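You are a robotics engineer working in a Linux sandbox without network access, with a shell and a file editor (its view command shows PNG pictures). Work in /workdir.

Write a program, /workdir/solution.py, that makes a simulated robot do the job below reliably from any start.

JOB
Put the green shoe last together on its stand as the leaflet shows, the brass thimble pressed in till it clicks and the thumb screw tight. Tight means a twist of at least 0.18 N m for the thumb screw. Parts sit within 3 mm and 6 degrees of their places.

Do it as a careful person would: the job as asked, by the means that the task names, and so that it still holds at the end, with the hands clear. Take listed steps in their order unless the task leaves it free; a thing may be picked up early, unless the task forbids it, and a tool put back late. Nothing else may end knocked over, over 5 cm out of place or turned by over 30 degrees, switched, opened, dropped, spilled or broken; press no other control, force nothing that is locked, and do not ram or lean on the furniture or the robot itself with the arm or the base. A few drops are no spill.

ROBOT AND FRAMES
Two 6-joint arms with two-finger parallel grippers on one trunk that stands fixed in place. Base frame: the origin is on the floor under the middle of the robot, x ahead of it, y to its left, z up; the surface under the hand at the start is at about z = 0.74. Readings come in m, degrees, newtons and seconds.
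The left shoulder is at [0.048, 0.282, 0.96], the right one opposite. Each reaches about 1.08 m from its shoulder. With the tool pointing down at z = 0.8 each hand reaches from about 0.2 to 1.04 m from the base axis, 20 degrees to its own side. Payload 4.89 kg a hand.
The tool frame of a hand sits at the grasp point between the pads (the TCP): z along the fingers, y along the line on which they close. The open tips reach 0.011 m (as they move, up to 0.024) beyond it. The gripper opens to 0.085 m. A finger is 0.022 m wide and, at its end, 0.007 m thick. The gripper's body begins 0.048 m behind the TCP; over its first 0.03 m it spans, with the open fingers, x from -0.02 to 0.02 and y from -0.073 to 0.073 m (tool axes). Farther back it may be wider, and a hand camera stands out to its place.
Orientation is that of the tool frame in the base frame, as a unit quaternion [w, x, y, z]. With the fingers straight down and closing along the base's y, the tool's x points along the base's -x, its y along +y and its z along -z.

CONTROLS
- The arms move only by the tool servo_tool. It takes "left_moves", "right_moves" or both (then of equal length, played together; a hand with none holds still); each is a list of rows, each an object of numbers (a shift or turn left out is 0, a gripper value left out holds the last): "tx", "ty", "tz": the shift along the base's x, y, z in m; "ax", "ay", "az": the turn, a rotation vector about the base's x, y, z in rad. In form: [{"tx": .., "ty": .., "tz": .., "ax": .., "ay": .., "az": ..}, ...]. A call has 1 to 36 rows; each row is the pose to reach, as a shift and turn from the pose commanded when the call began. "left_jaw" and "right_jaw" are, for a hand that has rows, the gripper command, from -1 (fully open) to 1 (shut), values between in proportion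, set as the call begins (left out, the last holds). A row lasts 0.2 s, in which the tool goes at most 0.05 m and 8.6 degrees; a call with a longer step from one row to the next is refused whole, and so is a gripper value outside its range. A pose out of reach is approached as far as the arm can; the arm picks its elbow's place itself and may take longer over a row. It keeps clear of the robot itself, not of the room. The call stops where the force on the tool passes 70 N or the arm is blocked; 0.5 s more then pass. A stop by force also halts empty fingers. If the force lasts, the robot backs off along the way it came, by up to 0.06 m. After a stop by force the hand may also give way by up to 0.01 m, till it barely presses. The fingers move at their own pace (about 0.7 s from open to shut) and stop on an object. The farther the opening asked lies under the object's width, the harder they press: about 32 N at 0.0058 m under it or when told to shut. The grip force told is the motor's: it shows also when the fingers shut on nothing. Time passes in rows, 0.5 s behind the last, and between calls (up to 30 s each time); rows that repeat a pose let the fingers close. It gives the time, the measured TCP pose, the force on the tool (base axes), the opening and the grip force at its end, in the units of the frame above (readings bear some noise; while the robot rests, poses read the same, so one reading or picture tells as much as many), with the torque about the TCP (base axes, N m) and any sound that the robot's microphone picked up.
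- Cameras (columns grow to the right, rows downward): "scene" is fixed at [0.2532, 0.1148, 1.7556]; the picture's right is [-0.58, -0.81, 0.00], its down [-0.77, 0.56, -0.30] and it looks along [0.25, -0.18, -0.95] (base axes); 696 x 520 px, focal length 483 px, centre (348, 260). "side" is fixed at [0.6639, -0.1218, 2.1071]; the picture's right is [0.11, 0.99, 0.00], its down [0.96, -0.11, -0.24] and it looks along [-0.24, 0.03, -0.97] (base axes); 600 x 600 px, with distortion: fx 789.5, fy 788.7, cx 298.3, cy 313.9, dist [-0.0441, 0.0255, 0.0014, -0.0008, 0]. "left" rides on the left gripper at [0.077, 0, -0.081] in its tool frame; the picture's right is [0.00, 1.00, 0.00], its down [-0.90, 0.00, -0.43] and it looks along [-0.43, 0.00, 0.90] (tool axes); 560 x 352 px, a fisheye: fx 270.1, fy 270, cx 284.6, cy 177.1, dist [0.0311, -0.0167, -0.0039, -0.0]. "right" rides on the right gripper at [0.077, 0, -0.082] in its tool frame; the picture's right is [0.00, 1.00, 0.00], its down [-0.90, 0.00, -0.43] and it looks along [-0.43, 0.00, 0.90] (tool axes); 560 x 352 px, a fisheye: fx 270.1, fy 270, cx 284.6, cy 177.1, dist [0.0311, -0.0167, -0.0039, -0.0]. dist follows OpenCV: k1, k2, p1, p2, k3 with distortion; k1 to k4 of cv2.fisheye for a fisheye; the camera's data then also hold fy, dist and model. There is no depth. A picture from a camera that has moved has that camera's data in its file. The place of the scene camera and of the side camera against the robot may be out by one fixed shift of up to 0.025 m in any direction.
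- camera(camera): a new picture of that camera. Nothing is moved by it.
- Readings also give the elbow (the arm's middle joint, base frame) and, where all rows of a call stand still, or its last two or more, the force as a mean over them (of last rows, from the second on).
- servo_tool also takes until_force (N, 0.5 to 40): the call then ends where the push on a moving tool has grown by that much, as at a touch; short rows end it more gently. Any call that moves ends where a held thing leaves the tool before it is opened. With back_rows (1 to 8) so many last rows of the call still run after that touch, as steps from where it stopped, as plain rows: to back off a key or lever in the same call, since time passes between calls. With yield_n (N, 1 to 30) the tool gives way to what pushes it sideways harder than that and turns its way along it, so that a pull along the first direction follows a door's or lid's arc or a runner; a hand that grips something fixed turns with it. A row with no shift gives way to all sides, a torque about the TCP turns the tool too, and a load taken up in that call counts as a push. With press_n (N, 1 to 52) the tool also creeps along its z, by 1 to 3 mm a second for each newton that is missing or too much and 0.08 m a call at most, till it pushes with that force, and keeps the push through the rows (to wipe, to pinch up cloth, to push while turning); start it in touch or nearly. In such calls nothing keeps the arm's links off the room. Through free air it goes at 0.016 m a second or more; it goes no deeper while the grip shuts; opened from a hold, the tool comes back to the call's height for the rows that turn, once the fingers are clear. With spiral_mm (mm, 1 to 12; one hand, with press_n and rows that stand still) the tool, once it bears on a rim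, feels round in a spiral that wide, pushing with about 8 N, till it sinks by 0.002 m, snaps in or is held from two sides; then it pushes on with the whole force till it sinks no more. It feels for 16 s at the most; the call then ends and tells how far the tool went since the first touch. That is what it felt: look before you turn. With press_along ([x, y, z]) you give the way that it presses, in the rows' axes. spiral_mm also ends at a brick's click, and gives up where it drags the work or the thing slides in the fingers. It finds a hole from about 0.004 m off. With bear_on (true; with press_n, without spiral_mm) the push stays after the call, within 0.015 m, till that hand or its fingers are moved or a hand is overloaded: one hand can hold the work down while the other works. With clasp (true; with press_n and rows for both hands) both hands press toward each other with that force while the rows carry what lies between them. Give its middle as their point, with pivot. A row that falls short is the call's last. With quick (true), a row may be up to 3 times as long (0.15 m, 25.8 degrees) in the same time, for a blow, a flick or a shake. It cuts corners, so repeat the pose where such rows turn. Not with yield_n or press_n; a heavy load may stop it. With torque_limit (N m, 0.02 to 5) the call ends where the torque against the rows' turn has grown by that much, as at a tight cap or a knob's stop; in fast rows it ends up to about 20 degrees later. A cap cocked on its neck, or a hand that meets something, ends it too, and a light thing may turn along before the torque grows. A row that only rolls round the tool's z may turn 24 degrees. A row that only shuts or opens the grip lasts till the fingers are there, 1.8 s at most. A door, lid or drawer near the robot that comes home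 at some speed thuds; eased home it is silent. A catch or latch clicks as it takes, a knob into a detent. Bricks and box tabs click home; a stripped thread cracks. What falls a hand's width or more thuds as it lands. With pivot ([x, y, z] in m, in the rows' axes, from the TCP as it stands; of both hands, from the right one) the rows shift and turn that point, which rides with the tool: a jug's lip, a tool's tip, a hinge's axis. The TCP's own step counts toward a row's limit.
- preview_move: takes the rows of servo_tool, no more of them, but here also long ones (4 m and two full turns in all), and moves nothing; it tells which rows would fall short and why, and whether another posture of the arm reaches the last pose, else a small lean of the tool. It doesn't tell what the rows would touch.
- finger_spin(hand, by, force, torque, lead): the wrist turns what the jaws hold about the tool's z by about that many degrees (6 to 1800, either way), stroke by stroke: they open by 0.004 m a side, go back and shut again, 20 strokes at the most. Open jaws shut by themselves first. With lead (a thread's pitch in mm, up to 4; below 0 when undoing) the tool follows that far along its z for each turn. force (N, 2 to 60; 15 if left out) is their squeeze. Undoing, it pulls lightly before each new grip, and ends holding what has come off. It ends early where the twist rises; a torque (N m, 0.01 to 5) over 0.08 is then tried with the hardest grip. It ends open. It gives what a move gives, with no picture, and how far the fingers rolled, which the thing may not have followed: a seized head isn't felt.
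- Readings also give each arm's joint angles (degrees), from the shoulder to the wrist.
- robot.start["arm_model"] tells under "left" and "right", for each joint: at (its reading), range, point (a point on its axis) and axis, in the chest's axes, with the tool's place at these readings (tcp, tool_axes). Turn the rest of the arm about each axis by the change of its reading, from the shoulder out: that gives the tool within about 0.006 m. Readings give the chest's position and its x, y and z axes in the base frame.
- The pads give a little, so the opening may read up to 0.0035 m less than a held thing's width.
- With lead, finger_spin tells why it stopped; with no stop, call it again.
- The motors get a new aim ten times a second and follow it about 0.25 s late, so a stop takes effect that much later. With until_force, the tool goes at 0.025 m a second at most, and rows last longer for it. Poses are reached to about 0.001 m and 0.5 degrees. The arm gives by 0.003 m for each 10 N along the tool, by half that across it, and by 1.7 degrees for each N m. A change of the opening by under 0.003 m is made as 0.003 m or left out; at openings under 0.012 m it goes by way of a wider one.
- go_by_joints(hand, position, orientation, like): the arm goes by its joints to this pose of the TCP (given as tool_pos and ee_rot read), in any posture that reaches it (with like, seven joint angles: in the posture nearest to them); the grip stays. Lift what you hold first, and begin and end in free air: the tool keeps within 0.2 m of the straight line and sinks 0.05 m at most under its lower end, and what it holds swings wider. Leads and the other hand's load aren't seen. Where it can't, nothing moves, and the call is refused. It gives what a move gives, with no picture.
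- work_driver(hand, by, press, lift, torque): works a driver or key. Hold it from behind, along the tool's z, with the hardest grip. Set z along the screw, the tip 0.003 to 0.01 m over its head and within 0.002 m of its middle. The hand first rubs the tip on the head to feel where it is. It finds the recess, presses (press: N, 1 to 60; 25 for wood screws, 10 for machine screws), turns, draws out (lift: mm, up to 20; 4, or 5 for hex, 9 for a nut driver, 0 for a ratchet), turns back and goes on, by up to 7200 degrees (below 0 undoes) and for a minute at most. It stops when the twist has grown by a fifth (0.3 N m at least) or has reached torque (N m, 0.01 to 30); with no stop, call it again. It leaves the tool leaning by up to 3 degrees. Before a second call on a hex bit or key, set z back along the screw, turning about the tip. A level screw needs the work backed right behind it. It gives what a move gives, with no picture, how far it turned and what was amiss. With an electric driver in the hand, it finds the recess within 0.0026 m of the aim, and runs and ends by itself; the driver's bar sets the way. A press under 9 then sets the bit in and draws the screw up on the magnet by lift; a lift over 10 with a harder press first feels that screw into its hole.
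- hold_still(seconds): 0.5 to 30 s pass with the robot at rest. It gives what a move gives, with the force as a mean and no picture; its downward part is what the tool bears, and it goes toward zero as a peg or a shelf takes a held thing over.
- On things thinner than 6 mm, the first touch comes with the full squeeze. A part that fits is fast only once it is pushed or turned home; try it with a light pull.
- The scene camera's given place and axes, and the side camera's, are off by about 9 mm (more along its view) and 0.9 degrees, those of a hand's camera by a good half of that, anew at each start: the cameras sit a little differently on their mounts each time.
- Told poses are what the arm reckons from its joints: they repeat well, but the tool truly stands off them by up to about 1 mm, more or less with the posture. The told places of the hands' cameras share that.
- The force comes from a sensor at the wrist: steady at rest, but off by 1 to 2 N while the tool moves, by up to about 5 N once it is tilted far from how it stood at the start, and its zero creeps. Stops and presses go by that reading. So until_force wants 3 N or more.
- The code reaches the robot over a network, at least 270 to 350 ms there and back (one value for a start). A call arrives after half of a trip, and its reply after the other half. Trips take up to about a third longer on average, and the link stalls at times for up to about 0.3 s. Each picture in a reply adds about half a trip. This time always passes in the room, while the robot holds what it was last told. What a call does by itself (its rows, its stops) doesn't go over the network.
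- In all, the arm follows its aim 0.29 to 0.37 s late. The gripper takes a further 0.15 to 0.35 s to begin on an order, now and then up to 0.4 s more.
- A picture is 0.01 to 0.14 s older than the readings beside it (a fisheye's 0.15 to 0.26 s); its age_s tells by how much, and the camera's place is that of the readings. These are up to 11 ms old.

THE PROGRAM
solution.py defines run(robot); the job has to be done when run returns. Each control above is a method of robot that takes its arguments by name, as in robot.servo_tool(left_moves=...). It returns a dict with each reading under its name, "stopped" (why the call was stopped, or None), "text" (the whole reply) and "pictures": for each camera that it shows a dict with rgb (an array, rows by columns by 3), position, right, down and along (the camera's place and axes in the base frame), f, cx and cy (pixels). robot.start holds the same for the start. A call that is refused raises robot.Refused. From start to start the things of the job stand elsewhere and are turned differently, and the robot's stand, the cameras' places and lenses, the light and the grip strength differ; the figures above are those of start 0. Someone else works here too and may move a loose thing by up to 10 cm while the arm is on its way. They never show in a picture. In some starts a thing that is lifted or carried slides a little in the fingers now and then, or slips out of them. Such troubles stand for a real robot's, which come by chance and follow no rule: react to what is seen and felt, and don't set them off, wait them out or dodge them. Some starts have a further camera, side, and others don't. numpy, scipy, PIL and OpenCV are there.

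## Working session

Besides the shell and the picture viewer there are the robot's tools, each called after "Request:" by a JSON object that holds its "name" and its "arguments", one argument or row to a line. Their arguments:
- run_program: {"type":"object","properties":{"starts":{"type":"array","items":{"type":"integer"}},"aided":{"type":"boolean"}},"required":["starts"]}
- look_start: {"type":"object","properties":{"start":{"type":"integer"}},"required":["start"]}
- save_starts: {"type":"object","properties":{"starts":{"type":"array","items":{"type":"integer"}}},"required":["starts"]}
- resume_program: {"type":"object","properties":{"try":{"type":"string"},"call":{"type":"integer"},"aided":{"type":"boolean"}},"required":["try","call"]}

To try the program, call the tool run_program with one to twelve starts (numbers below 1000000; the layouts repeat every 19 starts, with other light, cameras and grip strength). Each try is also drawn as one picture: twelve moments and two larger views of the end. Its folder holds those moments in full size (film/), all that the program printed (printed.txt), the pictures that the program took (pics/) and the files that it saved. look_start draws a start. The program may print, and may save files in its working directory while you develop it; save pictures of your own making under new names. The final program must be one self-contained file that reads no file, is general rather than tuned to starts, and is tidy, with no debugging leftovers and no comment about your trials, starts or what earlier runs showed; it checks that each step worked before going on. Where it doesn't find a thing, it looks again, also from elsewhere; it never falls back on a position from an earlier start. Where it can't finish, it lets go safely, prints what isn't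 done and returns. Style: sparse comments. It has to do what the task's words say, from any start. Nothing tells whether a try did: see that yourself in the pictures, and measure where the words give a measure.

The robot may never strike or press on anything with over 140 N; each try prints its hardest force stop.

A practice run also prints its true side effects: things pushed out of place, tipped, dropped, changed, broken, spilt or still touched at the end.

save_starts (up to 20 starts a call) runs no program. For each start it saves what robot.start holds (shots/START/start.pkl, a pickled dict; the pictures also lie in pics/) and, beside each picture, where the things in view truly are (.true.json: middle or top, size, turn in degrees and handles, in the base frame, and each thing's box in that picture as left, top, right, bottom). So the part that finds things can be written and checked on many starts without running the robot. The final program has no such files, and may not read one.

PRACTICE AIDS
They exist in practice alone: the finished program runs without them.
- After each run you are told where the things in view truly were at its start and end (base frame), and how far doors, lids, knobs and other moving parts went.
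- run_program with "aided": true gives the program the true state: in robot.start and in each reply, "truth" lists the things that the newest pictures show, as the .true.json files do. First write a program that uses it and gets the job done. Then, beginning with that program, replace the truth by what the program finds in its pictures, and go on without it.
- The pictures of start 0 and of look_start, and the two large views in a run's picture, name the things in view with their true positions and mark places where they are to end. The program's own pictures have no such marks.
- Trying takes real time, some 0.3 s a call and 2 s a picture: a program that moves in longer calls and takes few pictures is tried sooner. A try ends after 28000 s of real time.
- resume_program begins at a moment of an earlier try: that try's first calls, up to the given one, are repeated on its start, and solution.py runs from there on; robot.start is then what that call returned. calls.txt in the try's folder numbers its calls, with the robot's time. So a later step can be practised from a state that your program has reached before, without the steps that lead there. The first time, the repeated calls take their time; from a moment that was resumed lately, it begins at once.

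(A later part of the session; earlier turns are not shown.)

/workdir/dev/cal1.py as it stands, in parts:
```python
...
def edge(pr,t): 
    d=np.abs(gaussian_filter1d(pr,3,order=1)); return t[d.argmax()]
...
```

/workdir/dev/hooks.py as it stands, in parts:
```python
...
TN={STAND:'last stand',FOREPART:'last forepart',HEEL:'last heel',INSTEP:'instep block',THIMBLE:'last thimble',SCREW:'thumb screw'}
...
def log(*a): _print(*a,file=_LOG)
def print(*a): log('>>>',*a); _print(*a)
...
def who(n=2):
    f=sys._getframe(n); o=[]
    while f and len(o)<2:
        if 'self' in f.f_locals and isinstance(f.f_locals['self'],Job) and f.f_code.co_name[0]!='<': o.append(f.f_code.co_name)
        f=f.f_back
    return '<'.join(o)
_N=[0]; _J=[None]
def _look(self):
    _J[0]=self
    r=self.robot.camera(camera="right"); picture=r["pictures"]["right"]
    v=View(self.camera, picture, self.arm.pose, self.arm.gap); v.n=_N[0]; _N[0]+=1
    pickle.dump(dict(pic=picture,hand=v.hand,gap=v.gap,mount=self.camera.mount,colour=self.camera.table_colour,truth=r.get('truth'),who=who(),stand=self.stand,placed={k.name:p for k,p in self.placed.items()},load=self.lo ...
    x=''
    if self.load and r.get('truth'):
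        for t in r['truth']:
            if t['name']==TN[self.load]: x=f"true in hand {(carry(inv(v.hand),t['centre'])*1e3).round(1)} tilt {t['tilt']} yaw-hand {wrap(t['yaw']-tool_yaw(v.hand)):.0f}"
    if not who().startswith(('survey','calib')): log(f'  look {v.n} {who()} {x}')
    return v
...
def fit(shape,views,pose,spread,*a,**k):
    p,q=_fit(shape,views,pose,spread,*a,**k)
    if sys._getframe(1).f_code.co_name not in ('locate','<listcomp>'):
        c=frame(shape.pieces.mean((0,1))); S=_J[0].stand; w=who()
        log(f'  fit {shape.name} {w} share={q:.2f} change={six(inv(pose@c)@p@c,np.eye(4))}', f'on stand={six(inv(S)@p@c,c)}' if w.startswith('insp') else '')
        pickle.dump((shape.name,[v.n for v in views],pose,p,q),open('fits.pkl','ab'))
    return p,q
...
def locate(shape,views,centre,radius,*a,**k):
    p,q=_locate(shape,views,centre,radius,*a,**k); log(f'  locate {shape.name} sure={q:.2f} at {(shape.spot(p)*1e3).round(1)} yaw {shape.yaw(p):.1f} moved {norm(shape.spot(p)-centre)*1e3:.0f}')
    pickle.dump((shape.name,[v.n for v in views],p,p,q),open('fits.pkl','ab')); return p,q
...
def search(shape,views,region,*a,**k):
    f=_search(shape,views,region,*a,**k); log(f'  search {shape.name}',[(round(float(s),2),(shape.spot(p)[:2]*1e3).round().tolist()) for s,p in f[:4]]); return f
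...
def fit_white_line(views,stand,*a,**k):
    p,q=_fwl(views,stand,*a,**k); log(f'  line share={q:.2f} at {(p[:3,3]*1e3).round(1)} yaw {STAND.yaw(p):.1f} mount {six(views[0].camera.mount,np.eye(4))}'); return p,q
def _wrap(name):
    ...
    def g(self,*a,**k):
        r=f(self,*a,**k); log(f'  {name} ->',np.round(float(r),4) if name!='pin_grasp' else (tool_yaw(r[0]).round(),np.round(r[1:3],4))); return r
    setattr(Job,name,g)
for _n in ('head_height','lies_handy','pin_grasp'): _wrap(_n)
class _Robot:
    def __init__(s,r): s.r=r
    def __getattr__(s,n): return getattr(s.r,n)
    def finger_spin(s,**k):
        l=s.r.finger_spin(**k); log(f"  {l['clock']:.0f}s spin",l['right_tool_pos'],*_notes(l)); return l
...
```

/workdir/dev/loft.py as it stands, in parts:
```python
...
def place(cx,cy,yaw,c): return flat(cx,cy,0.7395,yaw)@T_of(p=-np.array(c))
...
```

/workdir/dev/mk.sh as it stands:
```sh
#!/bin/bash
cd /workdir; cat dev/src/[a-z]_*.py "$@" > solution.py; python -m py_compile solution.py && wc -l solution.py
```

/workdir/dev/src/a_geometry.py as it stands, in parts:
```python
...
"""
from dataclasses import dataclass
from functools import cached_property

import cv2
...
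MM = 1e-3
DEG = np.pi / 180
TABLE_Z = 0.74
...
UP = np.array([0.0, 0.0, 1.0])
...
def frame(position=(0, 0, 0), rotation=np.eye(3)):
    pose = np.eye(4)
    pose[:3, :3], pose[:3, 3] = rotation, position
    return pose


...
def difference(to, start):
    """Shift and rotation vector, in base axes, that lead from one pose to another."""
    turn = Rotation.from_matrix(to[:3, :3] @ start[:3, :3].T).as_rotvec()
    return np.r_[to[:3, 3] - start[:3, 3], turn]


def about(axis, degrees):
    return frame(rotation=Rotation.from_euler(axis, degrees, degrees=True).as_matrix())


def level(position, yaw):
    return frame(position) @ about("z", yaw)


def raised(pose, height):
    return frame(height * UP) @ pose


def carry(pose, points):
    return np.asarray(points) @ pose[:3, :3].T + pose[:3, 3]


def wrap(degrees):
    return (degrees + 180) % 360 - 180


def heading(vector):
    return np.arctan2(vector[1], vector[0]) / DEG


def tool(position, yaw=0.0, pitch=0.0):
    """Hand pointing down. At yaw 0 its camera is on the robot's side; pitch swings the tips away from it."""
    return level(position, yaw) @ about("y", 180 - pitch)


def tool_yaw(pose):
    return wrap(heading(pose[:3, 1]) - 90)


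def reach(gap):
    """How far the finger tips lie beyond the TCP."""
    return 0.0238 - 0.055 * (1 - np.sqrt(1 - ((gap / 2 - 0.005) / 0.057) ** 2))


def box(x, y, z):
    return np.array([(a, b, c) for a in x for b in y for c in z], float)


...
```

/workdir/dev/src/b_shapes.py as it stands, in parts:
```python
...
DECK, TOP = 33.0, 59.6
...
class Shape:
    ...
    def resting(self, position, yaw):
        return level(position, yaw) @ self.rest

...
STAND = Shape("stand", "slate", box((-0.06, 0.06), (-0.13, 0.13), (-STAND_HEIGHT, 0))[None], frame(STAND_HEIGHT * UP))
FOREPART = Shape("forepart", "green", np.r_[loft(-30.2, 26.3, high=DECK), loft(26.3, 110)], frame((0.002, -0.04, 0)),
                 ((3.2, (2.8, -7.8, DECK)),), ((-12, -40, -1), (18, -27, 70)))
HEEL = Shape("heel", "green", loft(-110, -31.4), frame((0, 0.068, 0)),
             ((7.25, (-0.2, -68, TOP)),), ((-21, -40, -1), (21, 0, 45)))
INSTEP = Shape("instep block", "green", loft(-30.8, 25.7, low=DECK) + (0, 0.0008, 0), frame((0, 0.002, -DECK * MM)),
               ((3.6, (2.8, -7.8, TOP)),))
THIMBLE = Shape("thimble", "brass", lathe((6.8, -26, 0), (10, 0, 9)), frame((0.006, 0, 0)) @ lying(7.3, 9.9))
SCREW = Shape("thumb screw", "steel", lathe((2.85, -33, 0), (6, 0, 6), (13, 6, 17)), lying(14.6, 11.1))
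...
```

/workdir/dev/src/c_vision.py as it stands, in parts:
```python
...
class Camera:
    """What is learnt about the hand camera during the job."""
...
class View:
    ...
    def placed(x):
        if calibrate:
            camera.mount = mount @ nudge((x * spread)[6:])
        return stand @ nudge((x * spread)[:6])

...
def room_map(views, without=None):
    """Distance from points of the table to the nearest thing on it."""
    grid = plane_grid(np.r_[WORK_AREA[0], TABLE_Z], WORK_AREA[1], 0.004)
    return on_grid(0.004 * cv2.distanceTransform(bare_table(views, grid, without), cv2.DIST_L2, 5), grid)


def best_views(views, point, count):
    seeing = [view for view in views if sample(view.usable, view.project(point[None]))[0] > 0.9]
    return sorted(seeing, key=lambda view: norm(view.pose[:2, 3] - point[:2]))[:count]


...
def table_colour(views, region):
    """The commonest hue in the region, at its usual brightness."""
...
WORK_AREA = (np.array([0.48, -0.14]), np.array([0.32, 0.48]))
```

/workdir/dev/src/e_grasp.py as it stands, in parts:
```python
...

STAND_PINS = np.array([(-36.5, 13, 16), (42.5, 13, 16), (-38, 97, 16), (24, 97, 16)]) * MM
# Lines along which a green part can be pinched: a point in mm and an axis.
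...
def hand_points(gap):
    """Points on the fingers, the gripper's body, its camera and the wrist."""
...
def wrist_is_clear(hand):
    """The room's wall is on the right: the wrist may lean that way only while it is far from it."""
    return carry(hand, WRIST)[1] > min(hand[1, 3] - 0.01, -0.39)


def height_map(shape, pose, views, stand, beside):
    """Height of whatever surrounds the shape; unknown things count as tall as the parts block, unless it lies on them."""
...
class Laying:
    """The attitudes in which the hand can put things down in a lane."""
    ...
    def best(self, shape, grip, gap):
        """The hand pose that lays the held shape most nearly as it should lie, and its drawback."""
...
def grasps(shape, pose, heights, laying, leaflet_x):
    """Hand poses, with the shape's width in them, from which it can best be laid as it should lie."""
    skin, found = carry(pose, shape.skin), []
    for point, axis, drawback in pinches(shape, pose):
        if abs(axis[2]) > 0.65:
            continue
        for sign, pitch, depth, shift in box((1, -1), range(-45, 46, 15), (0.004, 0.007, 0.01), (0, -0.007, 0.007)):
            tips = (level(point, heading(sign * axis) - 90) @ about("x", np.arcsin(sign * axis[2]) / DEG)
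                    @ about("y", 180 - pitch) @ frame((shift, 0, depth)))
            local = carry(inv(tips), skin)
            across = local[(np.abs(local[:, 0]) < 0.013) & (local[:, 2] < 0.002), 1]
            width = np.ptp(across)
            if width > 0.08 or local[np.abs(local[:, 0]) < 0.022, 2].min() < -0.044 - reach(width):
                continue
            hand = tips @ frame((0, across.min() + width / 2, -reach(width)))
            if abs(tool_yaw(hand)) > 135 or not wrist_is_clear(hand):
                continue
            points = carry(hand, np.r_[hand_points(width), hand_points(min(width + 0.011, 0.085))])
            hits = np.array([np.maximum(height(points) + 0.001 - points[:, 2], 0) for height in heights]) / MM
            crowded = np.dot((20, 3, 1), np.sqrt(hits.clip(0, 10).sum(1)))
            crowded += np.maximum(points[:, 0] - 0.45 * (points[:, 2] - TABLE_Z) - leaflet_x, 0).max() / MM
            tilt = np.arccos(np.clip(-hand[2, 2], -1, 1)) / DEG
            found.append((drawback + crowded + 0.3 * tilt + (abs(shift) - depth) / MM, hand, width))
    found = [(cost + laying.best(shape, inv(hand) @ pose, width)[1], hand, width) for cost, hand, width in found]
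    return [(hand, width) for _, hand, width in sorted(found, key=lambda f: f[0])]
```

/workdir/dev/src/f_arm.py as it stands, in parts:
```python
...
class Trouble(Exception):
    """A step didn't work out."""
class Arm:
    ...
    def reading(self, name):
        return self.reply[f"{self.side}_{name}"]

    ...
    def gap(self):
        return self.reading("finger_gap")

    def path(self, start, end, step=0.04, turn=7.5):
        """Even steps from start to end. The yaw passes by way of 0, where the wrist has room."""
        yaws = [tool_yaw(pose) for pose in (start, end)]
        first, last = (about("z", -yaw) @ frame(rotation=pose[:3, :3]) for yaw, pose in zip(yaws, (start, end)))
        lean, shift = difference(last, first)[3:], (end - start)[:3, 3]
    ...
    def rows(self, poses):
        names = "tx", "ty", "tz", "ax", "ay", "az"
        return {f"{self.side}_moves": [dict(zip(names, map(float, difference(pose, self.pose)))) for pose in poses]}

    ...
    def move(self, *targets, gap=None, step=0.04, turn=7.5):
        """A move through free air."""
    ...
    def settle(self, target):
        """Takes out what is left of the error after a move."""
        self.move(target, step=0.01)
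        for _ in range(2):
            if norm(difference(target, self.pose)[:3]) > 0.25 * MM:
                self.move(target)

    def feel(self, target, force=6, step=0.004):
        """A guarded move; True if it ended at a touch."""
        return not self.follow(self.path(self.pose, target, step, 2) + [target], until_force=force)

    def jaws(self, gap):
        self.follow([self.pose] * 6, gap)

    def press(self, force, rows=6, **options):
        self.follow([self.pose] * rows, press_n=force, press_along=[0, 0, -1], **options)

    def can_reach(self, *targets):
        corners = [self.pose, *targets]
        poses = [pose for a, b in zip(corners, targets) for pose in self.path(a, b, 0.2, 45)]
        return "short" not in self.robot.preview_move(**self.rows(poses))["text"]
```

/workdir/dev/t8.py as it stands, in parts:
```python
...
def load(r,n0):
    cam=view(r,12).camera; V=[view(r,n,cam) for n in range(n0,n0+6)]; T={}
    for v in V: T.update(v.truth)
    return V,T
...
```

```bash
cd /workdir/dev; cp -r src /workdir/dev/src_old1
python - <<'E'
import re
p='src/e_grasp.py'; s=open(p).read()
s=s.replace("[(-36.5, 13, 16), (42.5, 13, 16), (-38, 97, 16), (24, 97, 16)]","[(-37, 13, 16), (40.5, 5.5, 16), (-45.5, 80, 16), (36.5, 80, 16)]")
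s=s.replace("    return [(hand, width) for _, hand, width in sorted(found, key=lambda f: f[0])]\n","    return sorted(found, key=lambda f: f[0])\n")
s=s.replace('''"""Hand poses, with the shape's width in them, from which it can best be laid as it should lie."""''','''"""Drawback, hand pose and width of the grasps from which the shape can be laid as it should lie, best first."""''')
open(p,'w').write(s)
E
cat > src/g_job.py <<'E'


# ---------------------------------------------------------------- the job

# Where the finger tips go on each green part (mm), its width there, and how far it slides home.
GRIPS = {FOREPART: ((4.0, -14, 9), 0.0555, 0.016), HEEL: ((0, -64, 14), 0.054, 0.034),
         INSTEP: ((3.8, -9, 35.5), 0.046, 0.011)}
# The part that takes each pin, the middle and the width of its head, its shaft's length and how deep the hand puts it.
PINS = {THIMBLE: (HEEL, 0.0045, 0.020, 0.026, 0.014), SCREW: (INSTEP, 0.0115, 0.026, 0.033, 0.029)}
# How each thing may shift (mm) and turn (degrees) between the pads, in the hand's axes.
SLIDES = {FOREPART: (0.7, 0.4, 5, 1, 12, 1), HEEL: (0.5, 0.4, 5, 1, 6, 1), INSTEP: (0.3, 0.3, 5, 0.5, 3, 0.5)}
SURE = {FOREPART: 0.65, HEEL: 0.65, INSTEP: 0.65, THIMBLE: 0.5, SCREW: 0.33}
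SURVEYS = ([(0.62, -0.38), (0.62, -0.12), (0.62, 0.12), (0.40, 0.12), (0.40, -0.12), (0.40, -0.38)],
           [(0.56, -0.39), (0.56, -0.2), (0.56, 0.0), (0.56, 0.22), (0.36, 0.22), (0.36, 0.0), (0.36, -0.26)])
OFFSETS = np.array([(0, 0.3, 0), (0, 1.0, 0), (0.7, 0.4, 0), (-0.7, 0.4, 0), (0, -0.4, 0)]) * MM
TWIST = 0.26
MOST_TROUBLES = 16


def facing(yaw):
    """Of the two hand yaws that close along one line, the one that keeps the camera off the leaflet."""
    return (yaw + 90) % 180 - 90


def aim(point, distance, yaw, pitch):
    """Hand pose that puts the camera at that distance from the point, looking at it."""
    hand = tool((0, 0, 0), yaw, pitch)
    return frame(point - carry(hand, (0.077 - 0.43 * distance, 0, -0.082 + 0.903 * distance))) @ hand


def rests_on_table(shape, pose):
    low = carry(pose, shape.skin)[:, 2].min() - TABLE_Z
    return abs(low) < 0.004 and abs(np.arccos(np.clip(pose[2, 2], -1, 1)) - np.arccos(shape.rest[2, 2])) < 8 * DEG


class Job:
    def __init__(self, robot):
        self.robot, self.arm, self.camera = robot, Arm(robot, "right"), Camera()
        self.overview, self.stand = [], None
        self.placed, self.astray = {}, {}
        self.load = self.grip = None
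        self.clicked = self.tight = self.centred = False
        self.tries = Counter()

    # ------------------------------------------------------------ getting about and looking

    def look(self):
        picture = self.robot.camera(camera="right")["pictures"]["right"]
        return View(self.camera, picture, self.arm.pose, self.arm.gap)

    def clear_height(self, hand):
        """How high the TCP has to be for the hand and its load to pass over all but the leaflet."""
        tops = [carry(pose, shape.skin)[:, 2].max() for shape, pose in self.placed.items()]
        points, margin = hand_points(0), 0.03
        if self.load:
            points, margin = np.r_[points, carry(self.grip, self.load.skin)], 0.035 if self.load is FOREPART else 0.015
        return max([0.83 if self.astray else 0.8, *tops]) + margin + hand[2, 3] - carry(hand, points)[:, 2].min()

    def travel(self, target, gap=None):
        """Up, across and down. Sideways only on the robot's side of the stand's middle, clear of the leaflet."""
        start, corners = self.arm.pose, []
        if norm(difference(target, start)[:2]) > 0.03 or norm(difference(target, start)[3:]) > 30 * DEG:
            height = max(map(self.clear_height, [start, *self.arm.path(start, target, 1, 20)]))
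            lane = 0.42 if self.stand is None else self.stand[0, 3] - 0.02
            for pose, limit in ((start, np.inf), (start, lane), (target, lane), (target, np.inf)):
                corners.append(frame((min(pose[0, 3], limit), pose[1, 3], max(pose[2, 3], height)), pose[:3, :3]))
        self.arm.move(*corners, target, gap=gap, step=0.025 if self.load else 0.04)

    def rise(self):
        hand = self.arm.pose
        self.arm.move(raised(hand, max(self.clear_height(hand) - hand[2, 3], 0)), step=0.015)

    def make_room(self):
        left = Arm(self.robot, "left")
        for arm in (left, self.arm):
            x, y, z = arm.pose[:3, 3]
            arm.move(tool((x - 0.04, y, max(z, 1.06))), gap=0.085)
        left.move(tool((0.4, 0.55, 1.06)))

    def survey(self, pattern=0):
        if self.arm.pose[2, 3] < 1.03:
            self.travel(tool((0.40, -0.3, 1.045), 0, -10), gap=0.085)
        views = []
        for x, y in SURVEYS[pattern]:
            self.arm.move(tool((x, y, 1.045), 0, -10))
            views.append(self.look())
        self.overview = views

    def look_around(self, point):
        views = []
        for yaw, pitch in ((-80, -15), (-60, 18), (0, 20), (60, 18), (80, -15)):
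            hand = aim(point, 0.24, yaw, pitch)
            hand[0, 3], hand[1, 3] = np.clip(hand[0, 3], 0.26, self.stand[0, 3] + 0.05), max(hand[1, 3], -0.47)
            if wrist_is_clear(hand):
                self.travel(hand, gap=0.085)
                views.append(self.look())
        return views

    def calibrate(self):
        """Finds the stand and corrects the camera's mount on its white line."""
        self.camera.table_colour = table_colour(self.overview, (WORK_AREA[0], (0.18, 0.35)))
        for _, guess in search(STAND, self.overview, WORK_AREA)[:2]:
            views = []
            for yaw, pitch, along in ((0, 0, 0), (-80, -15, 0.04), (-80, 15, -0.04), (0, -20, 0), (80, 15, 0.04), (80, -15, -0.04)):
                self.arm.move(aim(carry(guess, (0, along, 0)), 0.25, yaw, pitch))
                views.append(self.look())
            turns = [fit_white_line(views[:1], guess @ about("z", turn)) for turn in (0, 180)]
            stand, share = fit_white_line(views, max(turns, key=lambda t: t[1])[0], calibrate=True)
            if share > 0.7:
                self.stand, _ = fit_white_line(views + self.overview, stand, calibrate=True)
                return
            self.camera.mount = np.eye(4)
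        raise Trouble("the stand wasn't found")

    def beside(self, shape):
        return [(other, pose) for other, pose in self.placed.items() if other is not shape]

    def inspect(self):
        """Measures the green parts on the stand, looking along the last from both ends."""
        views, along = [], facing(STAND.yaw(self.stand))
        for yaw in sorted((along - 90, along + 90), key=lambda yaw: abs(yaw - tool_yaw(self.arm.pose))):
            self.travel(aim(carry(self.stand, (0, 0, 0.03)), 0.21, yaw, 0), gap=0.085)
            views.append(self.look())
        stand, share = fit(STAND, views, self.stand, (3, 3, 2, 0.2, 0.2, 2), beside=self.beside(STAND))
        if share < 0.5:
            raise Trouble("the stand has moved")
        self.stand = level((*stand[:2, 3], self.stand[2, 3]), STAND.yaw(stand))
        for part in GRIPS:
            if part in self.placed and not (part is INSTEP and SCREW in self.placed):
                pose, share = fit(part, views, self.placed[part], (3, 3, 1, 0.3, 0.3, 3), beside=self.beside(part))
                if share < 0.45:
                    self.astray[part] = carry(self.placed.pop(part), part.middle)
                    raise Trouble(f"the {part.name} isn't in its place")
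                self.placed[part] = pose

    def seat(self, shape):
        """Where a thing belongs, given the parts that are in place."""
        if shape in PINS:
            part = PINS[shape][0]
            x, y, _ = carry(self.placed[part], np.array(part.holes[0][1]) * MM)
            return frame((x, y, self.stand[2, 3] + TOP * MM + 0.0008))
        base = self.stand if shape is FOREPART else self.placed[FOREPART]
        return level((*base[:2, 3], self.stand[2, 3] + 0.0008), heading(base[:3, 0]))

    # ------------------------------------------------------------ finding things

    def close_look(self, shape, guess):
        """Follows a guess until the shape rests right under the hand: its pose and the view, or None."""
        for _ in range(3):
            spot = shape.spot(guess)
            self.travel(tool((*spot[:2], 0.845), facing(shape.yaw(guess) + (0 if shape in PINS else 90))), gap=0.075)
            views = [self.look()]
            guess, sure = locate(shape, views, spot, 0.05 if shape is SCREW else 0.12)
            if sure < SURE[shape] or not self.on_free_table(shape.spot(guess)):
                return None
            if norm(shape.spot(guess) - spot) < 0.015:
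                return guess, views
        return None

    def on_free_table(self, spot):
        on_stand = np.all(np.abs(carry(inv(self.stand), spot)[:2]) < (0.06, 0.13))
        return not on_stand and spot[0] < self.stand[0, 3] + 0.25 and spot[1] > -0.56 and norm(spot[:2] - (0.06, -0.42)) < 0.9

    def find_resting(self, shape):
        guesses = [pose for _, pose in search(shape, self.overview, WORK_AREA) if self.on_free_table(shape.spot(pose))]
        for guess in guesses[:4]:
            if shape is SCREW:
                guess, sure = locate(shape, self.look_around(shape.spot(guess)), shape.spot(guess), 0.03)
                if sure < 0.25:
                    continue
            found = self.close_look(shape, guess)
            if found:
                return found
        return None

    def find_astray(self, shape):
        others = self.beside(shape)
        for other in GRIPS:
            if shape in GRIPS and other is not shape and other not in self.placed:
                others += [(other, pose) for score, pose in search(other, self.overview, WORK_AREA)[:1] if score > 0.72]
        near, spread = (self.astray[shape], 0.12) if shape in self.astray else (self.stand[:3, 3], 0.25)
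        for point in stray_points(shape, self.overview, near, spread, others)[:3]:
            views = self.look_around(point)
            for centre in stray_points(shape, views, point, 0.04, others)[:1]:
                pose, sure = locate_stray(shape, views, centre, others, [self.seat(shape)])
                if sure > 0.6 * SURE[shape]:
                    return rests_on_table(shape, pose) and self.close_look(shape, pose) or (pose, views)
        return None

    def find(self, shape):
        """The thing's pose and the views that show it."""
        ways = self.find_resting, self.find_astray
        for way in ways[::-1] if shape in self.astray else ways:
            found = way(shape)
            if found:
                return found
        raise Trouble(f"the {shape.name} wasn't found")

    # ------------------------------------------------------------ taking up and putting down

    def close_on(self, shape, hand, width, slack=0.005):
        if self.arm.feel(hand, 6):
            raise Trouble(f"something is in the way to the {shape.name}")
        self.arm.jaws(0)
        if self.arm.empty or abs(self.arm.gap - width) > slack:
            self.arm.jaws(width + 0.012)
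            raise Trouble(f"the fingers missed the {shape.name}")

    def check_load(self):
        if self.arm.empty:
            raise Trouble(f"the {self.load.name} slipped out of the fingers")

    def lift(self, shape, pose):
        self.astray.pop(shape, None)
        self.load, self.grip = shape, inv(self.arm.pose) @ pose
        self.arm.move(raised(self.arm.pose, 0.015), step=0.005)
        self.check_load()

    def let_go(self):
        self.arm.jaws(min(self.arm.gap + 0.013, 0.085))
        self.load = None
        self.arm.move(self.arm.pose @ frame((0, 0, -0.035)), step=0.012)
        self.rise()

    def free_lane(self, without=None):
        """Frame on the table with bare top along its x, for a thing and the slanting hand behind it."""
        room = room_map(self.overview, without)

        def worth(place):
            x, y, yaw = place
            least = room(carry(level((x, y, 0), yaw), np.outer(np.linspace(-0.01, 0.09, 6), (1, 0, 0)))).min()
            return min(least, 0.08) - 0.05 * np.hypot(x - 0.44, y + 0.35) - 1e-4 * abs(yaw - 90)

        x, y, yaw = max(box(np.arange(0.36, self.stand[0, 3], 0.02), np.arange(-0.39, 0.2, 0.02), (70, 90, 110)), key=worth)
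        return level((x, y, TABLE_Z), yaw)

    def put_down(self, laying):
        """Lays the load in the lane and returns how it should have come to rest."""
        shape, (hand, _) = self.load, laying.best(self.load, self.grip, self.arm.gap)
        self.travel(raised(hand, 0.03))
        self.arm.feel(raised(hand, -0.002), 4, 0.002)
        self.check_load()
        self.let_go()
        pose = hand @ self.grip
        return shape.resting((*carry(pose, shape.middle)[:2], TABLE_Z), shape.yaw(pose) if shape in GRIPS else heading(pose[:3, 2]))

    def lay_out(self, shape, pose, views):
        """Takes up a thing however it lies and lays it on bare table as it should lie."""
        views = views + best_views(self.overview, carry(pose, shape.middle), 3)
        heights = height_map(shape, pose, views, self.stand, self.beside(shape))
        laying = Laying(self.free_lane((shape, pose)))
        options = grasps(shape, pose, heights, laying, self.stand[0, 3] + 0.09)
        hand, width = next(((hand, width) for _, hand, width in options[4 * self.tries[shape, "grasp"]:][:30]
                            if self.arm.can_reach(hand)), (None, None))
        if hand is None:
            raise Trouble(f"the {shape.name} can't be grasped")
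        self.tries[shape, "grasp"] += 1
        self.travel(hand @ frame((0, 0, -0.055)), gap=min(width + 0.011, 0.085))
        self.close_on(shape, hand, width, 0.015)
        self.lift(shape, pose)
        self.tries[shape, "grasp"] = 0
        return self.put_down(laying)

    def lies_handy(self, shape, pose):
        """Whether a green part stands on the table, or a pin can be taken at a slant from behind its head."""
        if shape in GRIPS or not rests_on_table(shape, pose):
            return rests_on_table(shape, pose)
        x, y, _ = shape.spot(pose)
        lane = carry(level((x, y, 0), shape.yaw(pose)), np.outer(np.linspace(0, 0.09, 6), (1, 0, 0)))
        return (abs(shape.yaw(pose) - 90) < 40 and 0.33 < x < self.stand[0, 3] + 0.02 and -0.42 < y < 0.22
                and room_map(self.overview, (shape, pose))(lane).min() > 0.04)

    def is_seated(self, shape, pose):
        seat = self.seat(shape)
        miss = carry(pose, shape.middle) - carry(seat, shape.middle)
        if shape in PINS:
            return norm(miss[:2]) < 0.004 and abs(miss[2]) < 0.02 and pose[2, 2] > np.cos(12 * DEG)
        turn = difference(pose, seat)[3:] / DEG
        return (norm(miss[:2]) < (0.007 if shape is FOREPART else 0.0025) and abs(miss[2]) < 0.0025
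                and norm(turn[:2]) < 3 and abs(turn[2]) < 6)

    def fetch(self, shape):
        """Takes a thing up, ready to go to its place. False if it turns out to be there already."""
        pose, views = self.find(shape)
        if self.is_seated(shape, pose):
            self.astray.pop(shape, None)
            self.placed[shape] = pose
            return False
        for _ in range(4):
            if self.lies_handy(shape, pose):
                (self.take_pin if shape in PINS else self.take_part)(shape, pose)
                return True
            laid = self.lay_out(shape, pose, views)
            found = self.close_look(shape, laid)
            if not found:
                self.astray[shape] = shape.spot(laid)
                raise Trouble(f"the {shape.name} didn't stay as it was laid")
            pose, views = found
        raise Trouble(f"the {shape.name} doesn't lie handy")

    # ------------------------------------------------------------ the green parts

    def grasp_pose(self, shape, pose, higher=0.0):
        point, width, _ = GRIPS[shape]
        return tool(carry(pose, np.array(point) * MM) + (reach(width) + higher) * UP, facing(shape.yaw(pose) + 90))

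    def watch_load(self):
        """Keeps track of a part that slides or swings in the fingers."""
        self.check_load()
        view = self.look()
        contact = view.hand @ frame((0, 0, reach(view.gap) - 0.003))
        pose, share = max((fit(self.load, [view], view.hand @ self.grip, SLIDES[self.load], contact, (*wide, 5, 3, 2, 2))
                           for wide in ((), (14, 8), (26, 14, 8))), key=lambda f: f[1])
        if share < 0.35:
            raise Trouble(f"the {self.load.name} sits askew in the fingers")
        self.grip = inv(view.hand) @ pose

    def take_part(self, shape, pose):
        hand, width = self.grasp_pose(shape, pose), GRIPS[shape][1]
        self.arm.move(raised(hand, self.arm.pose[2, 3] - hand[2, 3]), gap=width + 0.018)
        self.close_on(shape, hand, width)
        self.lift(shape, fit(shape, [self.look()], pose, (2, 2, 0.1, 0.2, 0.2, 3))[0])
        self.arm.move(raised(hand, 0.055), step=0.015)
        self.watch_load()

    def height_over(self, seat):
        return (carry(self.arm.pose @ self.grip, self.load.skin) - carry(seat, self.load.skin))[:, 2].max()

    def lower_home(self, seat):
        """Feels the held part into its seat from a few starting points; True if it got all the way down."""
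        shape, way = self.load, GRIPS[self.load][2]

        def hand(height, offset):
            return raised(seat @ frame(offset) @ inv(self.grip), height)

        for _ in range(3):
            offset = OFFSETS[self.tries[shape, "seat"] % len(OFFSETS)]
            self.tries[shape, "seat"] += 1
            self.arm.settle(hand(way + 0.002, offset))
            if not self.arm.feel(hand(way - 0.008, offset), 4, 0.002):
                self.watch_load()
                if self.height_over(seat) < way - 0.004:
                    self.arm.feel(raised(self.arm.pose, -way - 0.001), 9, 0.002)
            self.watch_load()
            if self.height_over(seat) < 0.0035:
                return True
            self.arm.move(raised(self.arm.pose, way + 0.002 - (self.arm.pose @ self.grip - seat)[2, 3]), step=0.005)
            self.watch_load()
        return False

    def fit_part(self, shape):
        if self.fetch(shape):
            seat = self.seat(shape)
            # The instep block comes down a little toward the toe, to pass the heel's front edge.
            way_in = seat @ frame((0, 0.002 * (shape is INSTEP), 0))
            self.travel(raised(way_in @ inv(self.grip), 0.07 if shape is FOREPART else 0.05))
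            self.watch_load()
            self.arm.move(raised(way_in @ inv(self.grip), 0.04), step=0.01)
            self.watch_load()
            if shape is not HEEL:
                self.arm.feel(raised(way_in @ inv(self.grip), GRIPS[shape][2] + 0.002), 5)
            if not self.lower_home(seat):
                raise Trouble(f"the {shape.name} didn't go home")
            self.placed[shape] = seat
            self.let_go()
        self.inspect()

    def misfit(self, shape):
        """How far the ends of a part lie off their places."""
        ends = shape.pieces[[0, -1]].mean(1)
        return norm((carry(self.placed[shape], ends) - carry(self.stand, ends))[:, :2], axis=1).max()

    def centre_last(self):
        """Shifts the last back onto the white line: tightening the screw tends to turn it."""
        self.inspect()
        for _ in range(4):
            shape = max(FOREPART, HEEL, key=self.misfit)
            if self.misfit(shape) < 0.0015:
                break
            hand, home = (self.grasp_pose(shape, pose, 0.011) for pose in (self.placed[shape], self.stand))
            home = tool((*home[:2, 3], hand[2, 3]), tool_yaw(hand) + wrap(shape.yaw(self.stand) - shape.yaw(self.placed[shape])))
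            self.travel(raised(hand, 0.07), gap=0.072)
            self.close_on(shape, hand, GRIPS[shape][1] - 0.002)
            self.arm.feel(home, 12, 0.001)
            self.let_go()
            self.placed[shape] = self.stand.copy()
            self.inspect()
        if max(map(self.misfit, (FOREPART, HEEL))) > 0.0028:
            raise Trouble("the last lies off the white line")
        self.centred = True

    # ------------------------------------------------------------ thimble and screw

    def take_pin(self, shape, pose):
        """Takes a pin by its head at a slant, so that the hand can stand it up."""
        _, head, width, _, _ = PINS[shape]
        slant = tool((0, 0, 0), shape.yaw(pose), -40)
        hand = frame(carry(pose, head * UP) - carry(slant, (-0.0045 if shape is THIMBLE else -0.002, 0, reach(width) - 0.0055))) @ slant
        self.travel(raised(hand @ frame((0, 0, -0.03)), 0.02), gap=width + 0.014)
        self.arm.move(hand @ frame((0, 0, -0.02)))
        self.close_on(shape, hand, width)
        self.look()
        self.lift(shape, pose)
        self.grip[1, 3] = 0

    def set_pin(self, shape):
        if shape in self.placed or not self.fetch(shape):
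            return
        seat, (_, _, _, length, depth) = self.seat(shape), PINS[shape]
        slant = tool((0, 0, 0), 0, -np.arctan2(self.grip[0, 2], -self.grip[2, 2]) / DEG)
        entry = frame(seat[:3, 3] + length * UP - carry(slant, self.grip[:3, 3])) @ slant
        self.travel(raised(entry, 0.015))
        self.look()
        self.check_load()
        self.arm.settle(raised(entry, 0.002))
        self.arm.feel(raised(entry, -depth), 4, 0.002)
        if self.arm.pose[2, 3] > entry[2, 3] - 0.006:
            self.look()
            self.arm.press(8, spiral_mm=4)
        self.look()
        self.check_load()
        if self.arm.pose[2, 3] > entry[2, 3] - 0.006:
            raise Trouble(f"the {shape.name} didn't find its hole")
        self.placed[shape] = seat
        self.let_go()

    def head_height(self, shape):
        """Feels for the pin's head with shut fingers and stays on it."""
        mouth = self.seat(shape)[:3, 3]
        self.travel(tool(mouth + 0.07 * UP), gap=0)
        if not self.arm.feel(tool(mouth + (0.004 + reach(0)) * UP), 4, 0.002):
            self.astray[shape] = self.placed.pop(shape)[:3, 3]
            raise Trouble(f"the {shape.name} isn't in its hole")
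        return self.arm.pose[2, 3] - reach(0) - mouth[2]

    def press_thimble(self):
        if not self.tries["survey"]:
            self.tries["survey"] += 1
            self.survey()
        self.set_pin(THIMBLE)
        self.head_height(THIMBLE)
        for force in (12, 20, 28, 36, 44):
            self.arm.press(force, 8)
            if any(sound in self.arm.reply["text"].partition("heard")[2] for sound in ("snap", "click")):
                break
        else:
            if self.arm.pose[2, 3] - reach(0) - self.seat(THIMBLE)[2, 3] > 0.0086:
                raise Trouble("the thimble didn't click")
        self.clicked = True
        self.rise()
        self.inspect()

    def tighten_screw(self):
        self.set_pin(SCREW)
        mouth, height = self.seat(SCREW)[:3, 3], self.head_height(SCREW)
        self.arm.move(tool(mouth + 0.06 * UP), gap=0.04)
        self.close_on(SCREW, tool(mouth + (height - 0.011 + reach(0.026)) * UP), 0.026)
        for _ in range(6):
            self.arm.reply = self.robot.finger_spin(hand="right", by=1200, lead=1, torque=TWIST)
            if "rose to the torque" in self.arm.reply["text"]:
                break
        else:
            raise Trouble("the thumb screw doesn't get tight")
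        self.rise()
        height = self.head_height(SCREW)
        self.rise()
        if height > 0.018:
            raise Trouble("the thumb screw is jammed")
        self.tight = True

    # ------------------------------------------------------------ the whole

    def steps_left(self):
        steps = [(self.stand is not None, "stand found", self.calibrate),
                 *((part in self.placed, f"{part.name} in its place", partial(self.fit_part, part)) for part in GRIPS),
                 (self.clicked, "thimble pressed in", self.press_thimble),
                 (self.tight, "thumb screw tight", self.tighten_screw),
                 (self.centred, "last centred on the stand", self.centre_last)]
        return {name: step for done, name, step in steps if not done}

    def free_hand(self):
        shape = self.load
        if shape and self.arm.empty:
            self.load, self.astray[shape] = None, self.arm.pose[:3, 3]
            self.arm.jaws(0.02)
        self.rise()
        if self.load:
            self.astray[shape] = shape.spot(self.put_down(Laying(self.free_lane())))

    def work(self, troubles):
        if not self.overview:
            self.make_room()
        self.free_hand()
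        self.survey(troubles % 2)
        if self.placed:
            self.inspect()
        while steps := self.steps_left():
            next(iter(steps.values()))()

    def withdraw(self):
        self.free_hand()
        if self.arm.pose[2, 3] < 1.0:
            self.travel(tool((0.40, -0.3, 1.0)), gap=0.085)


def run(robot):
    job = Job(robot)
    for troubles in range(MOST_TROUBLES):
        try:
            job.work(troubles)
            break
        except (Trouble, robot.Refused) as trouble:
            print(f"Trouble: {trouble}")
    try:
        job.withdraw()
    except (Trouble, robot.Refused) as trouble:
        print(f"Trouble: {trouble}")
    left = job.steps_left()
    print("Not done: " + ", ".join(left) if left else "The last is put together.")
E
python - <<'E'
p='/workdir/dev/src/a_geometry.py'; s=open(p).read()
s=s.replace("from dataclasses import dataclass\nfrom functools import cached_property\n","from collections import Counter\nfrom dataclasses import dataclass\nfrom functools import cached_property, partial\n")
open(p,'w').write(s)
p='/workdir/dev/src/f_arm.py'; s=open(p).read()
s=s.replace('''        return self.reading("finger_gap")
''','''        return self.reading("finger_gap")

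    @property
    def empty(self):
        return self.gap < 0.002
''')
s=s.replace('''    def can_reach(self, *targets):
        corners = [self.pose, *targets]
        poses = [pose for a, b in zip(corners, targets) for pose in self.path(a, b, 0.2, 45)]
        return "short" not in self.robot.preview_move(**self.rows(poses))["text"]
''','''    def can_reach(self, target):
        return "short" not in self.robot.preview_move(**self.rows(self.path(self.pose, target, 0.2, 45)))["text"]
''')
open(p,'w').write(s)
p='/workdir/dev/hooks.py'; s=open(p).read()
s=s.replace("np.round(float(r),4) if name!='pin_grasp' else (tool_yaw(r[0]).round(),np.round(r[1:3],4)))","np.round(float(r),4))")
s=s.replace("('head_height','lies_handy','pin_grasp')","('head_height','lies_handy','height_over')")
s=s.replace("class _Robot:","""_grasps=grasps
def grasps(shape,pose,*a):
    t=time.process_time(); o=_grasps(shape,pose,*a)
    log(f'  grasps {shape.name} n={len(o)} {time.process_time()-t:.1f}s',[(round(float(c)),round(float(tool_yaw(h))),round(float(np.arccos(np.clip(-h[2,2],-1,1))/DEG)),round(float(w*1e3))) for c,h,w in o[:4]]); return o
_ls=locate_stray
def locate_stray(shape,views,centre,*a):
    p,q=_ls(shape,views,centre,*a); log(f'  locate_stray {shape.name} sure={q:.2f} middle {(carry(p,shape.middle)*1e3).round(1)} z-axis {p[:3,2]} y-axis {p[:3,1]} low {carry(p,shape.skin)[:,2].min():.4f}',*[f"TRUE {t['centre']} tilt {t['tilt']}" for t in views[-1].truth or [] if t['name']==TN[shape]])
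    pickle.dump((shape.name,[v.n for v in views],p,p,q),open('fits.pkl','ab')); return p,q
_sp=stray_points
def stray_points(shape,views,near,*a):
    o=_sp(shape,views,near,*a); log(f'  stray_points {shape.name} near {(near*1e3).round()}',[(x*1e3).round().tolist() for x in o[:3]]); return o
class _Robot:""")
s=s.replace("v.n=_N[0]; _N[0]+=1","v.n=_N[0]; _N[0]+=1; v.truth=r.get('truth')")
s=s.replace("if not who().startswith(('survey','calib')):","if x or not who().startswith(('survey','calib','insp','look_ar')):")
s=s.replace("if sys._getframe(1).f_code.co_name not in ('locate','<listcomp>'):","if sys._getframe(1).f_code.co_name not in ('locate','locate_stray','<listcomp>'):")
open(p,'w').write(s)
E
./mk.sh dev/hooks.py; python --version
```

```text
1412 solution.py
Python 3.13.15
```

Request:
{"name": "run_program", "arguments": {
  "starts": [1,3,4],
  "aided": true
}}

```text
start 1: the program ran to its end; ended at 799 s after 416 calls; force stops 0; side effects: none; picture: runs/015_start1/film.png
truly, at the start (base frame, m): last stand middle [0.475, -0.09, 0.757], turned -180.0 degrees; last forepart middle [0.386, -0.363, 0.762], turned 38.0 degrees; last heel middle [0.291, 0.109, 0.77], turned 10.0 degrees; instep block middle [0.5, 0.122, 0.753], turned -55.0 degrees; last thimble middle [0.383, 0.07, 0.749], turned -151.0 degrees; thumb screw middle [0.26, -0.055, 0.749], turned 148.0 degrees; leaflet middle [0.663, -0.12, 0.873], turned -91.0 degrees; toe cap middle [0.532, 0.28, 0.757], turned -90.0 degrees; side panel middle [0.457, 0.236, 0.757], turned -90.0 degrees; leaflet middle [0.734, 0.52, 0.873], turned -90.0 degrees; side panel middle [0.457, 0.324, 0.757], turned 90.0 degrees; overlay board middle [0.445, 0.28, 0.748], turned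 -90.0 degrees; eyestay middle [0.4, 0.28, 0.757], turned 0.0 degrees; parts block middle [0.33, -0.09, 0.761], turned -90.0 degrees; eyestay middle [0.35, 0.28, 0.757], turned 0.0 degrees; stitching pallet middle [0.44, 0.52, 0.752], turned -90.0 degrees
truly, at the end (base frame, m): last stand middle [0.475, -0.09, 0.757], turned 180.0 degrees; last forepart middle [0.351, -0.359, 0.762], turned 165.0 degrees; last heel middle [0.291, 0.109, 0.77], turned 10.0 degrees; instep block middle [0.5, 0.122, 0.753], turned -55.0 degrees; last thimble middle [0.383, 0.07, 0.749], turned -151.0 degrees; thumb screw middle [0.26, -0.055, 0.749], turned 148.0 degrees; stitching pallet middle [0.44, 0.52, 0.752], turned -90.0 degrees; parts block middle [0.33, -0.09, 0.761], turned -90.0 degrees; leaflet middle [0.663, -0.12, 0.873], turned -91.0 degrees; mesh vamp middle [0.44, 0.77, 0.759], turned -90.0 degrees; side panel middle [0.457, 0.324, 0.757], turned 90.0 degrees; vamp rest middle [0.435, 0.77, 0.748], turned -90.0 degrees; leaflet middle [0.734, 0.52, 0.873], turned -90.0 degrees; eyestay middle [0.4, 0.28, 0.757], turned 0.0 degrees; eyestay middle [0.35, 0.28, 0.757], turned 0.0 degrees; overlay board middle [0.445, 0.28, 0.748], turned -90.0 degrees
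Trouble: the forepart didn't go home
Trouble: the forepart didn't go home
Trouble: the hand can't reach its aim
Trouble: the hand can't reach its aim
Trouble: the hand can't reach its aim
Trouble: the hand can't reach its aim
Trouble: the hand can't reach its aim
Trouble: the hand can't reach its aim
Trouble: the hand can't reach its aim
Trouble: the hand can't reach its aim
Trouble: the hand can't reach its aim
Trouble: the hand can't reach its aim
Trouble: the hand can't reach its aim
Trouble: the hand can't reach its aim
Trouble: the hand can't reach its aim
Trouble: the hand can't reach its aim
Not done: forepart in its place, heel in its place, instep block in its place, thimble pressed in, thumb screw tight, last centred on the stand

start 3: the program ran to its end; ended at 921 s after 444 calls; force stops 0; side effects: none; picture: runs/015_start3/film.png
truly, at the start (base frame, m): last stand middle [0.565, -0.12, 0.757], turned -179.0 degrees; last forepart middle [0.632, -0.389, 0.762], turned 65.0 degrees; last heel middle [0.436, -0.008, 0.77], turned -32.0 degrees; instep block middle [0.666, 0.087, 0.753], turned -115.0 degrees; last thimble middle [0.475, -0.084, 0.749], turned -17.0 degrees; thumb screw middle [0.677, 0.006, 0.749], turned -18.0 degrees; side panel middle [0.557, 0.186, 0.757], turned -90.0 degrees; toe cap middle [0.632, 0.23, 0.757], turned -90.0 degrees; side panel middle [0.557, 0.274, 0.757], turned 90.0 degrees; eyestay middle [0.5, 0.23, 0.757], turned 0.0 degrees; overlay board middle [0.545, 0.23, 0.748], turned -90.0 degrees; eyestay middle [0.45, 0.23, 0.757], turned 0.0 degrees; parts block middle [0.43, -0.14, 0.761], turned -90.0 degrees; stitching pallet middle [0.54, 0.47, 0.752], turned -90.0 degrees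; leaflet middle [0.834, 0.47, 0.873], turned -90.0 degrees; leaflet middle [0.834, -0.14, 0.873], turned -90.0 degrees
truly, at the end (base frame, m): last stand middle [0.565, -0.12, 0.757], turned -179.0 degrees; last forepart middle [0.568, -0.162, 0.78], turned 179.0 degrees; last heel middle [0.436, -0.345, 0.77], turned 138.0 degrees; instep block middle [0.666, 0.087, 0.753], turned -115.0 degrees; last thimble middle [0.475, -0.084, 0.749], turned -17.0 degrees; thumb screw middle [0.677, 0.006, 0.749], turned -18.0 degrees; parts block middle [0.43, -0.14, 0.761], turned -90.0 degrees; clamp button middle [0.38, 0.41, 0.746], turned -90.0 degrees; stitching pallet middle [0.54, 0.47, 0.752], turned -90.0 degrees; mesh vamp middle [0.54, 0.72, 0.759], turned -90.0 degrees; vamp rest middle [0.535, 0.72, 0.748], turned -90.0 degrees; side panel middle [0.557, 0.274, 0.757], turned 90.0 degrees; eyestay middle [0.45, 0.23, 0.757], turned 0.0 degrees
Trouble: the hand was stopped: stopped in row 6 (right hand): the held thing left the tool; the commanded pose is now the measured one
Trouble: the forepart slipped out of the fingers
Trouble: the heel didn't go home
Trouble: the hand can't reach its aim
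Trouble: the hand can't reach its aim
Trouble: the hand can't reach its aim
Trouble: the hand can't reach its aim
Trouble: the hand can't reach its aim
Trouble: the hand can't reach its aim
Trouble: the hand can't reach its aim
Trouble: the hand can't reach its aim
Trouble: the hand can't reach its aim
Trouble: the hand can't reach its aim
Trouble: the hand can't reach its aim
Trouble: the hand can't reach its aim
Trouble: the hand can't reach its aim
Not done: heel in its place, instep block in its place, thimble pressed in, thumb screw tight, last centred on the stand

start 4: the program ran to its end; ended at 619 s after 310 calls; force stops 0; side effects: none; picture: runs/015_start4/film.png
truly, at the start (base frame, m): last stand middle [0.501, -0.04, 0.757], turned 179.0 degrees; last forepart middle [0.467, -0.363, 0.762], turned 99.0 degrees; last heel middle [0.382, 0.1, 0.77], turned -13.0 degrees; instep block middle [0.598, 0.178, 0.753], turned 163.0 degrees; last thimble middle [0.629, 0.022, 0.749], turned -22.0 degrees; thumb screw middle [0.294, 0.115, 0.749], turned -146.0 degrees; side panel middle [0.507, 0.286, 0.757], turned -90.0 degrees; toe cap middle [0.582, 0.33, 0.757], turned -90.0 degrees; leaflet middle [0.784, -0.04, 0.873], turned -90.0 degrees; side panel middle [0.507, 0.374, 0.757], turned 90.0 degrees; eyestay middle [0.45, 0.33, 0.757], turned 0.0 degrees; overlay board middle [0.495, 0.33, 0.748], turned -90.0 degrees; eyestay middle [0.4, 0.33, 0.757], turned 0.0 degrees; parts block middle [0.38, -0.04, 0.761], turned -90.0 degrees; stitching pallet middle [0.49, 0.57, 0.752], turned -90.0 degrees; leaflet middle [0.784, 0.57, 0.873], turned -90.0 degrees
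truly, at the end (base frame, m): last stand middle [0.501, -0.04, 0.757], turned 179.0 degrees; last forepart middle [0.468, -0.363, 0.762], turned 89.0 degrees; last heel middle [0.382, 0.1, 0.77], turned -13.0 degrees; instep block middle [0.598, 0.178, 0.753], turned 163.0 degrees; last thimble middle [0.629, 0.022, 0.749], turned -22.0 degrees; thumb screw middle [0.294, 0.115, 0.749], turned -146.0 degrees; clamp button middle [0.33, 0.51, 0.746], turned -90.0 degrees; stitching pallet middle [0.49, 0.57, 0.752], turned -90.0 degrees; parts block middle [0.38, -0.04, 0.761], turned -90.0 degrees; side panel middle [0.507, 0.374, 0.757], turned 90.0 degrees; eyestay middle [0.4, 0.33, 0.757], turned 0.0 degrees; eyestay middle [0.45, 0.33, 0.757], turned 0.0 degrees; overlay board middle [0.495, 0.33, 0.748], turned -90.0 degrees; toe cap middle [0.582, 0.33, 0.757], turned -90.0 degrees; mesh vamp middle [0.49, 0.82, 0.759], turned -90.0 degrees; side panel middle [0.507, 0.286, 0.757], turned -90.0 degrees
Trouble: the hand was stopped: stopped in row 5 (right hand): the held thing left the tool; the commanded pose is now the measured one
Trouble: the forepart slipped out of the fingers
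Trouble: the hand can't reach its aim
Trouble: the hand can't reach its aim
Trouble: the hand can't reach its aim
Trouble: the hand can't reach its aim
Trouble: the hand can't reach its aim
Trouble: the hand can't reach its aim
Trouble: the hand can't reach its aim
Trouble: the hand can't reach its aim
Trouble: the hand can't reach its aim
Trouble: the hand can't reach its aim
Trouble: the hand can't reach its aim
Trouble: the hand can't reach its aim
Trouble: the hand can't reach its aim
Trouble: the hand can't reach its aim
Not done: forepart in its place, heel in its place, instep block in its place, thimble pressed in, thumb screw tight, last centred on the stand
```

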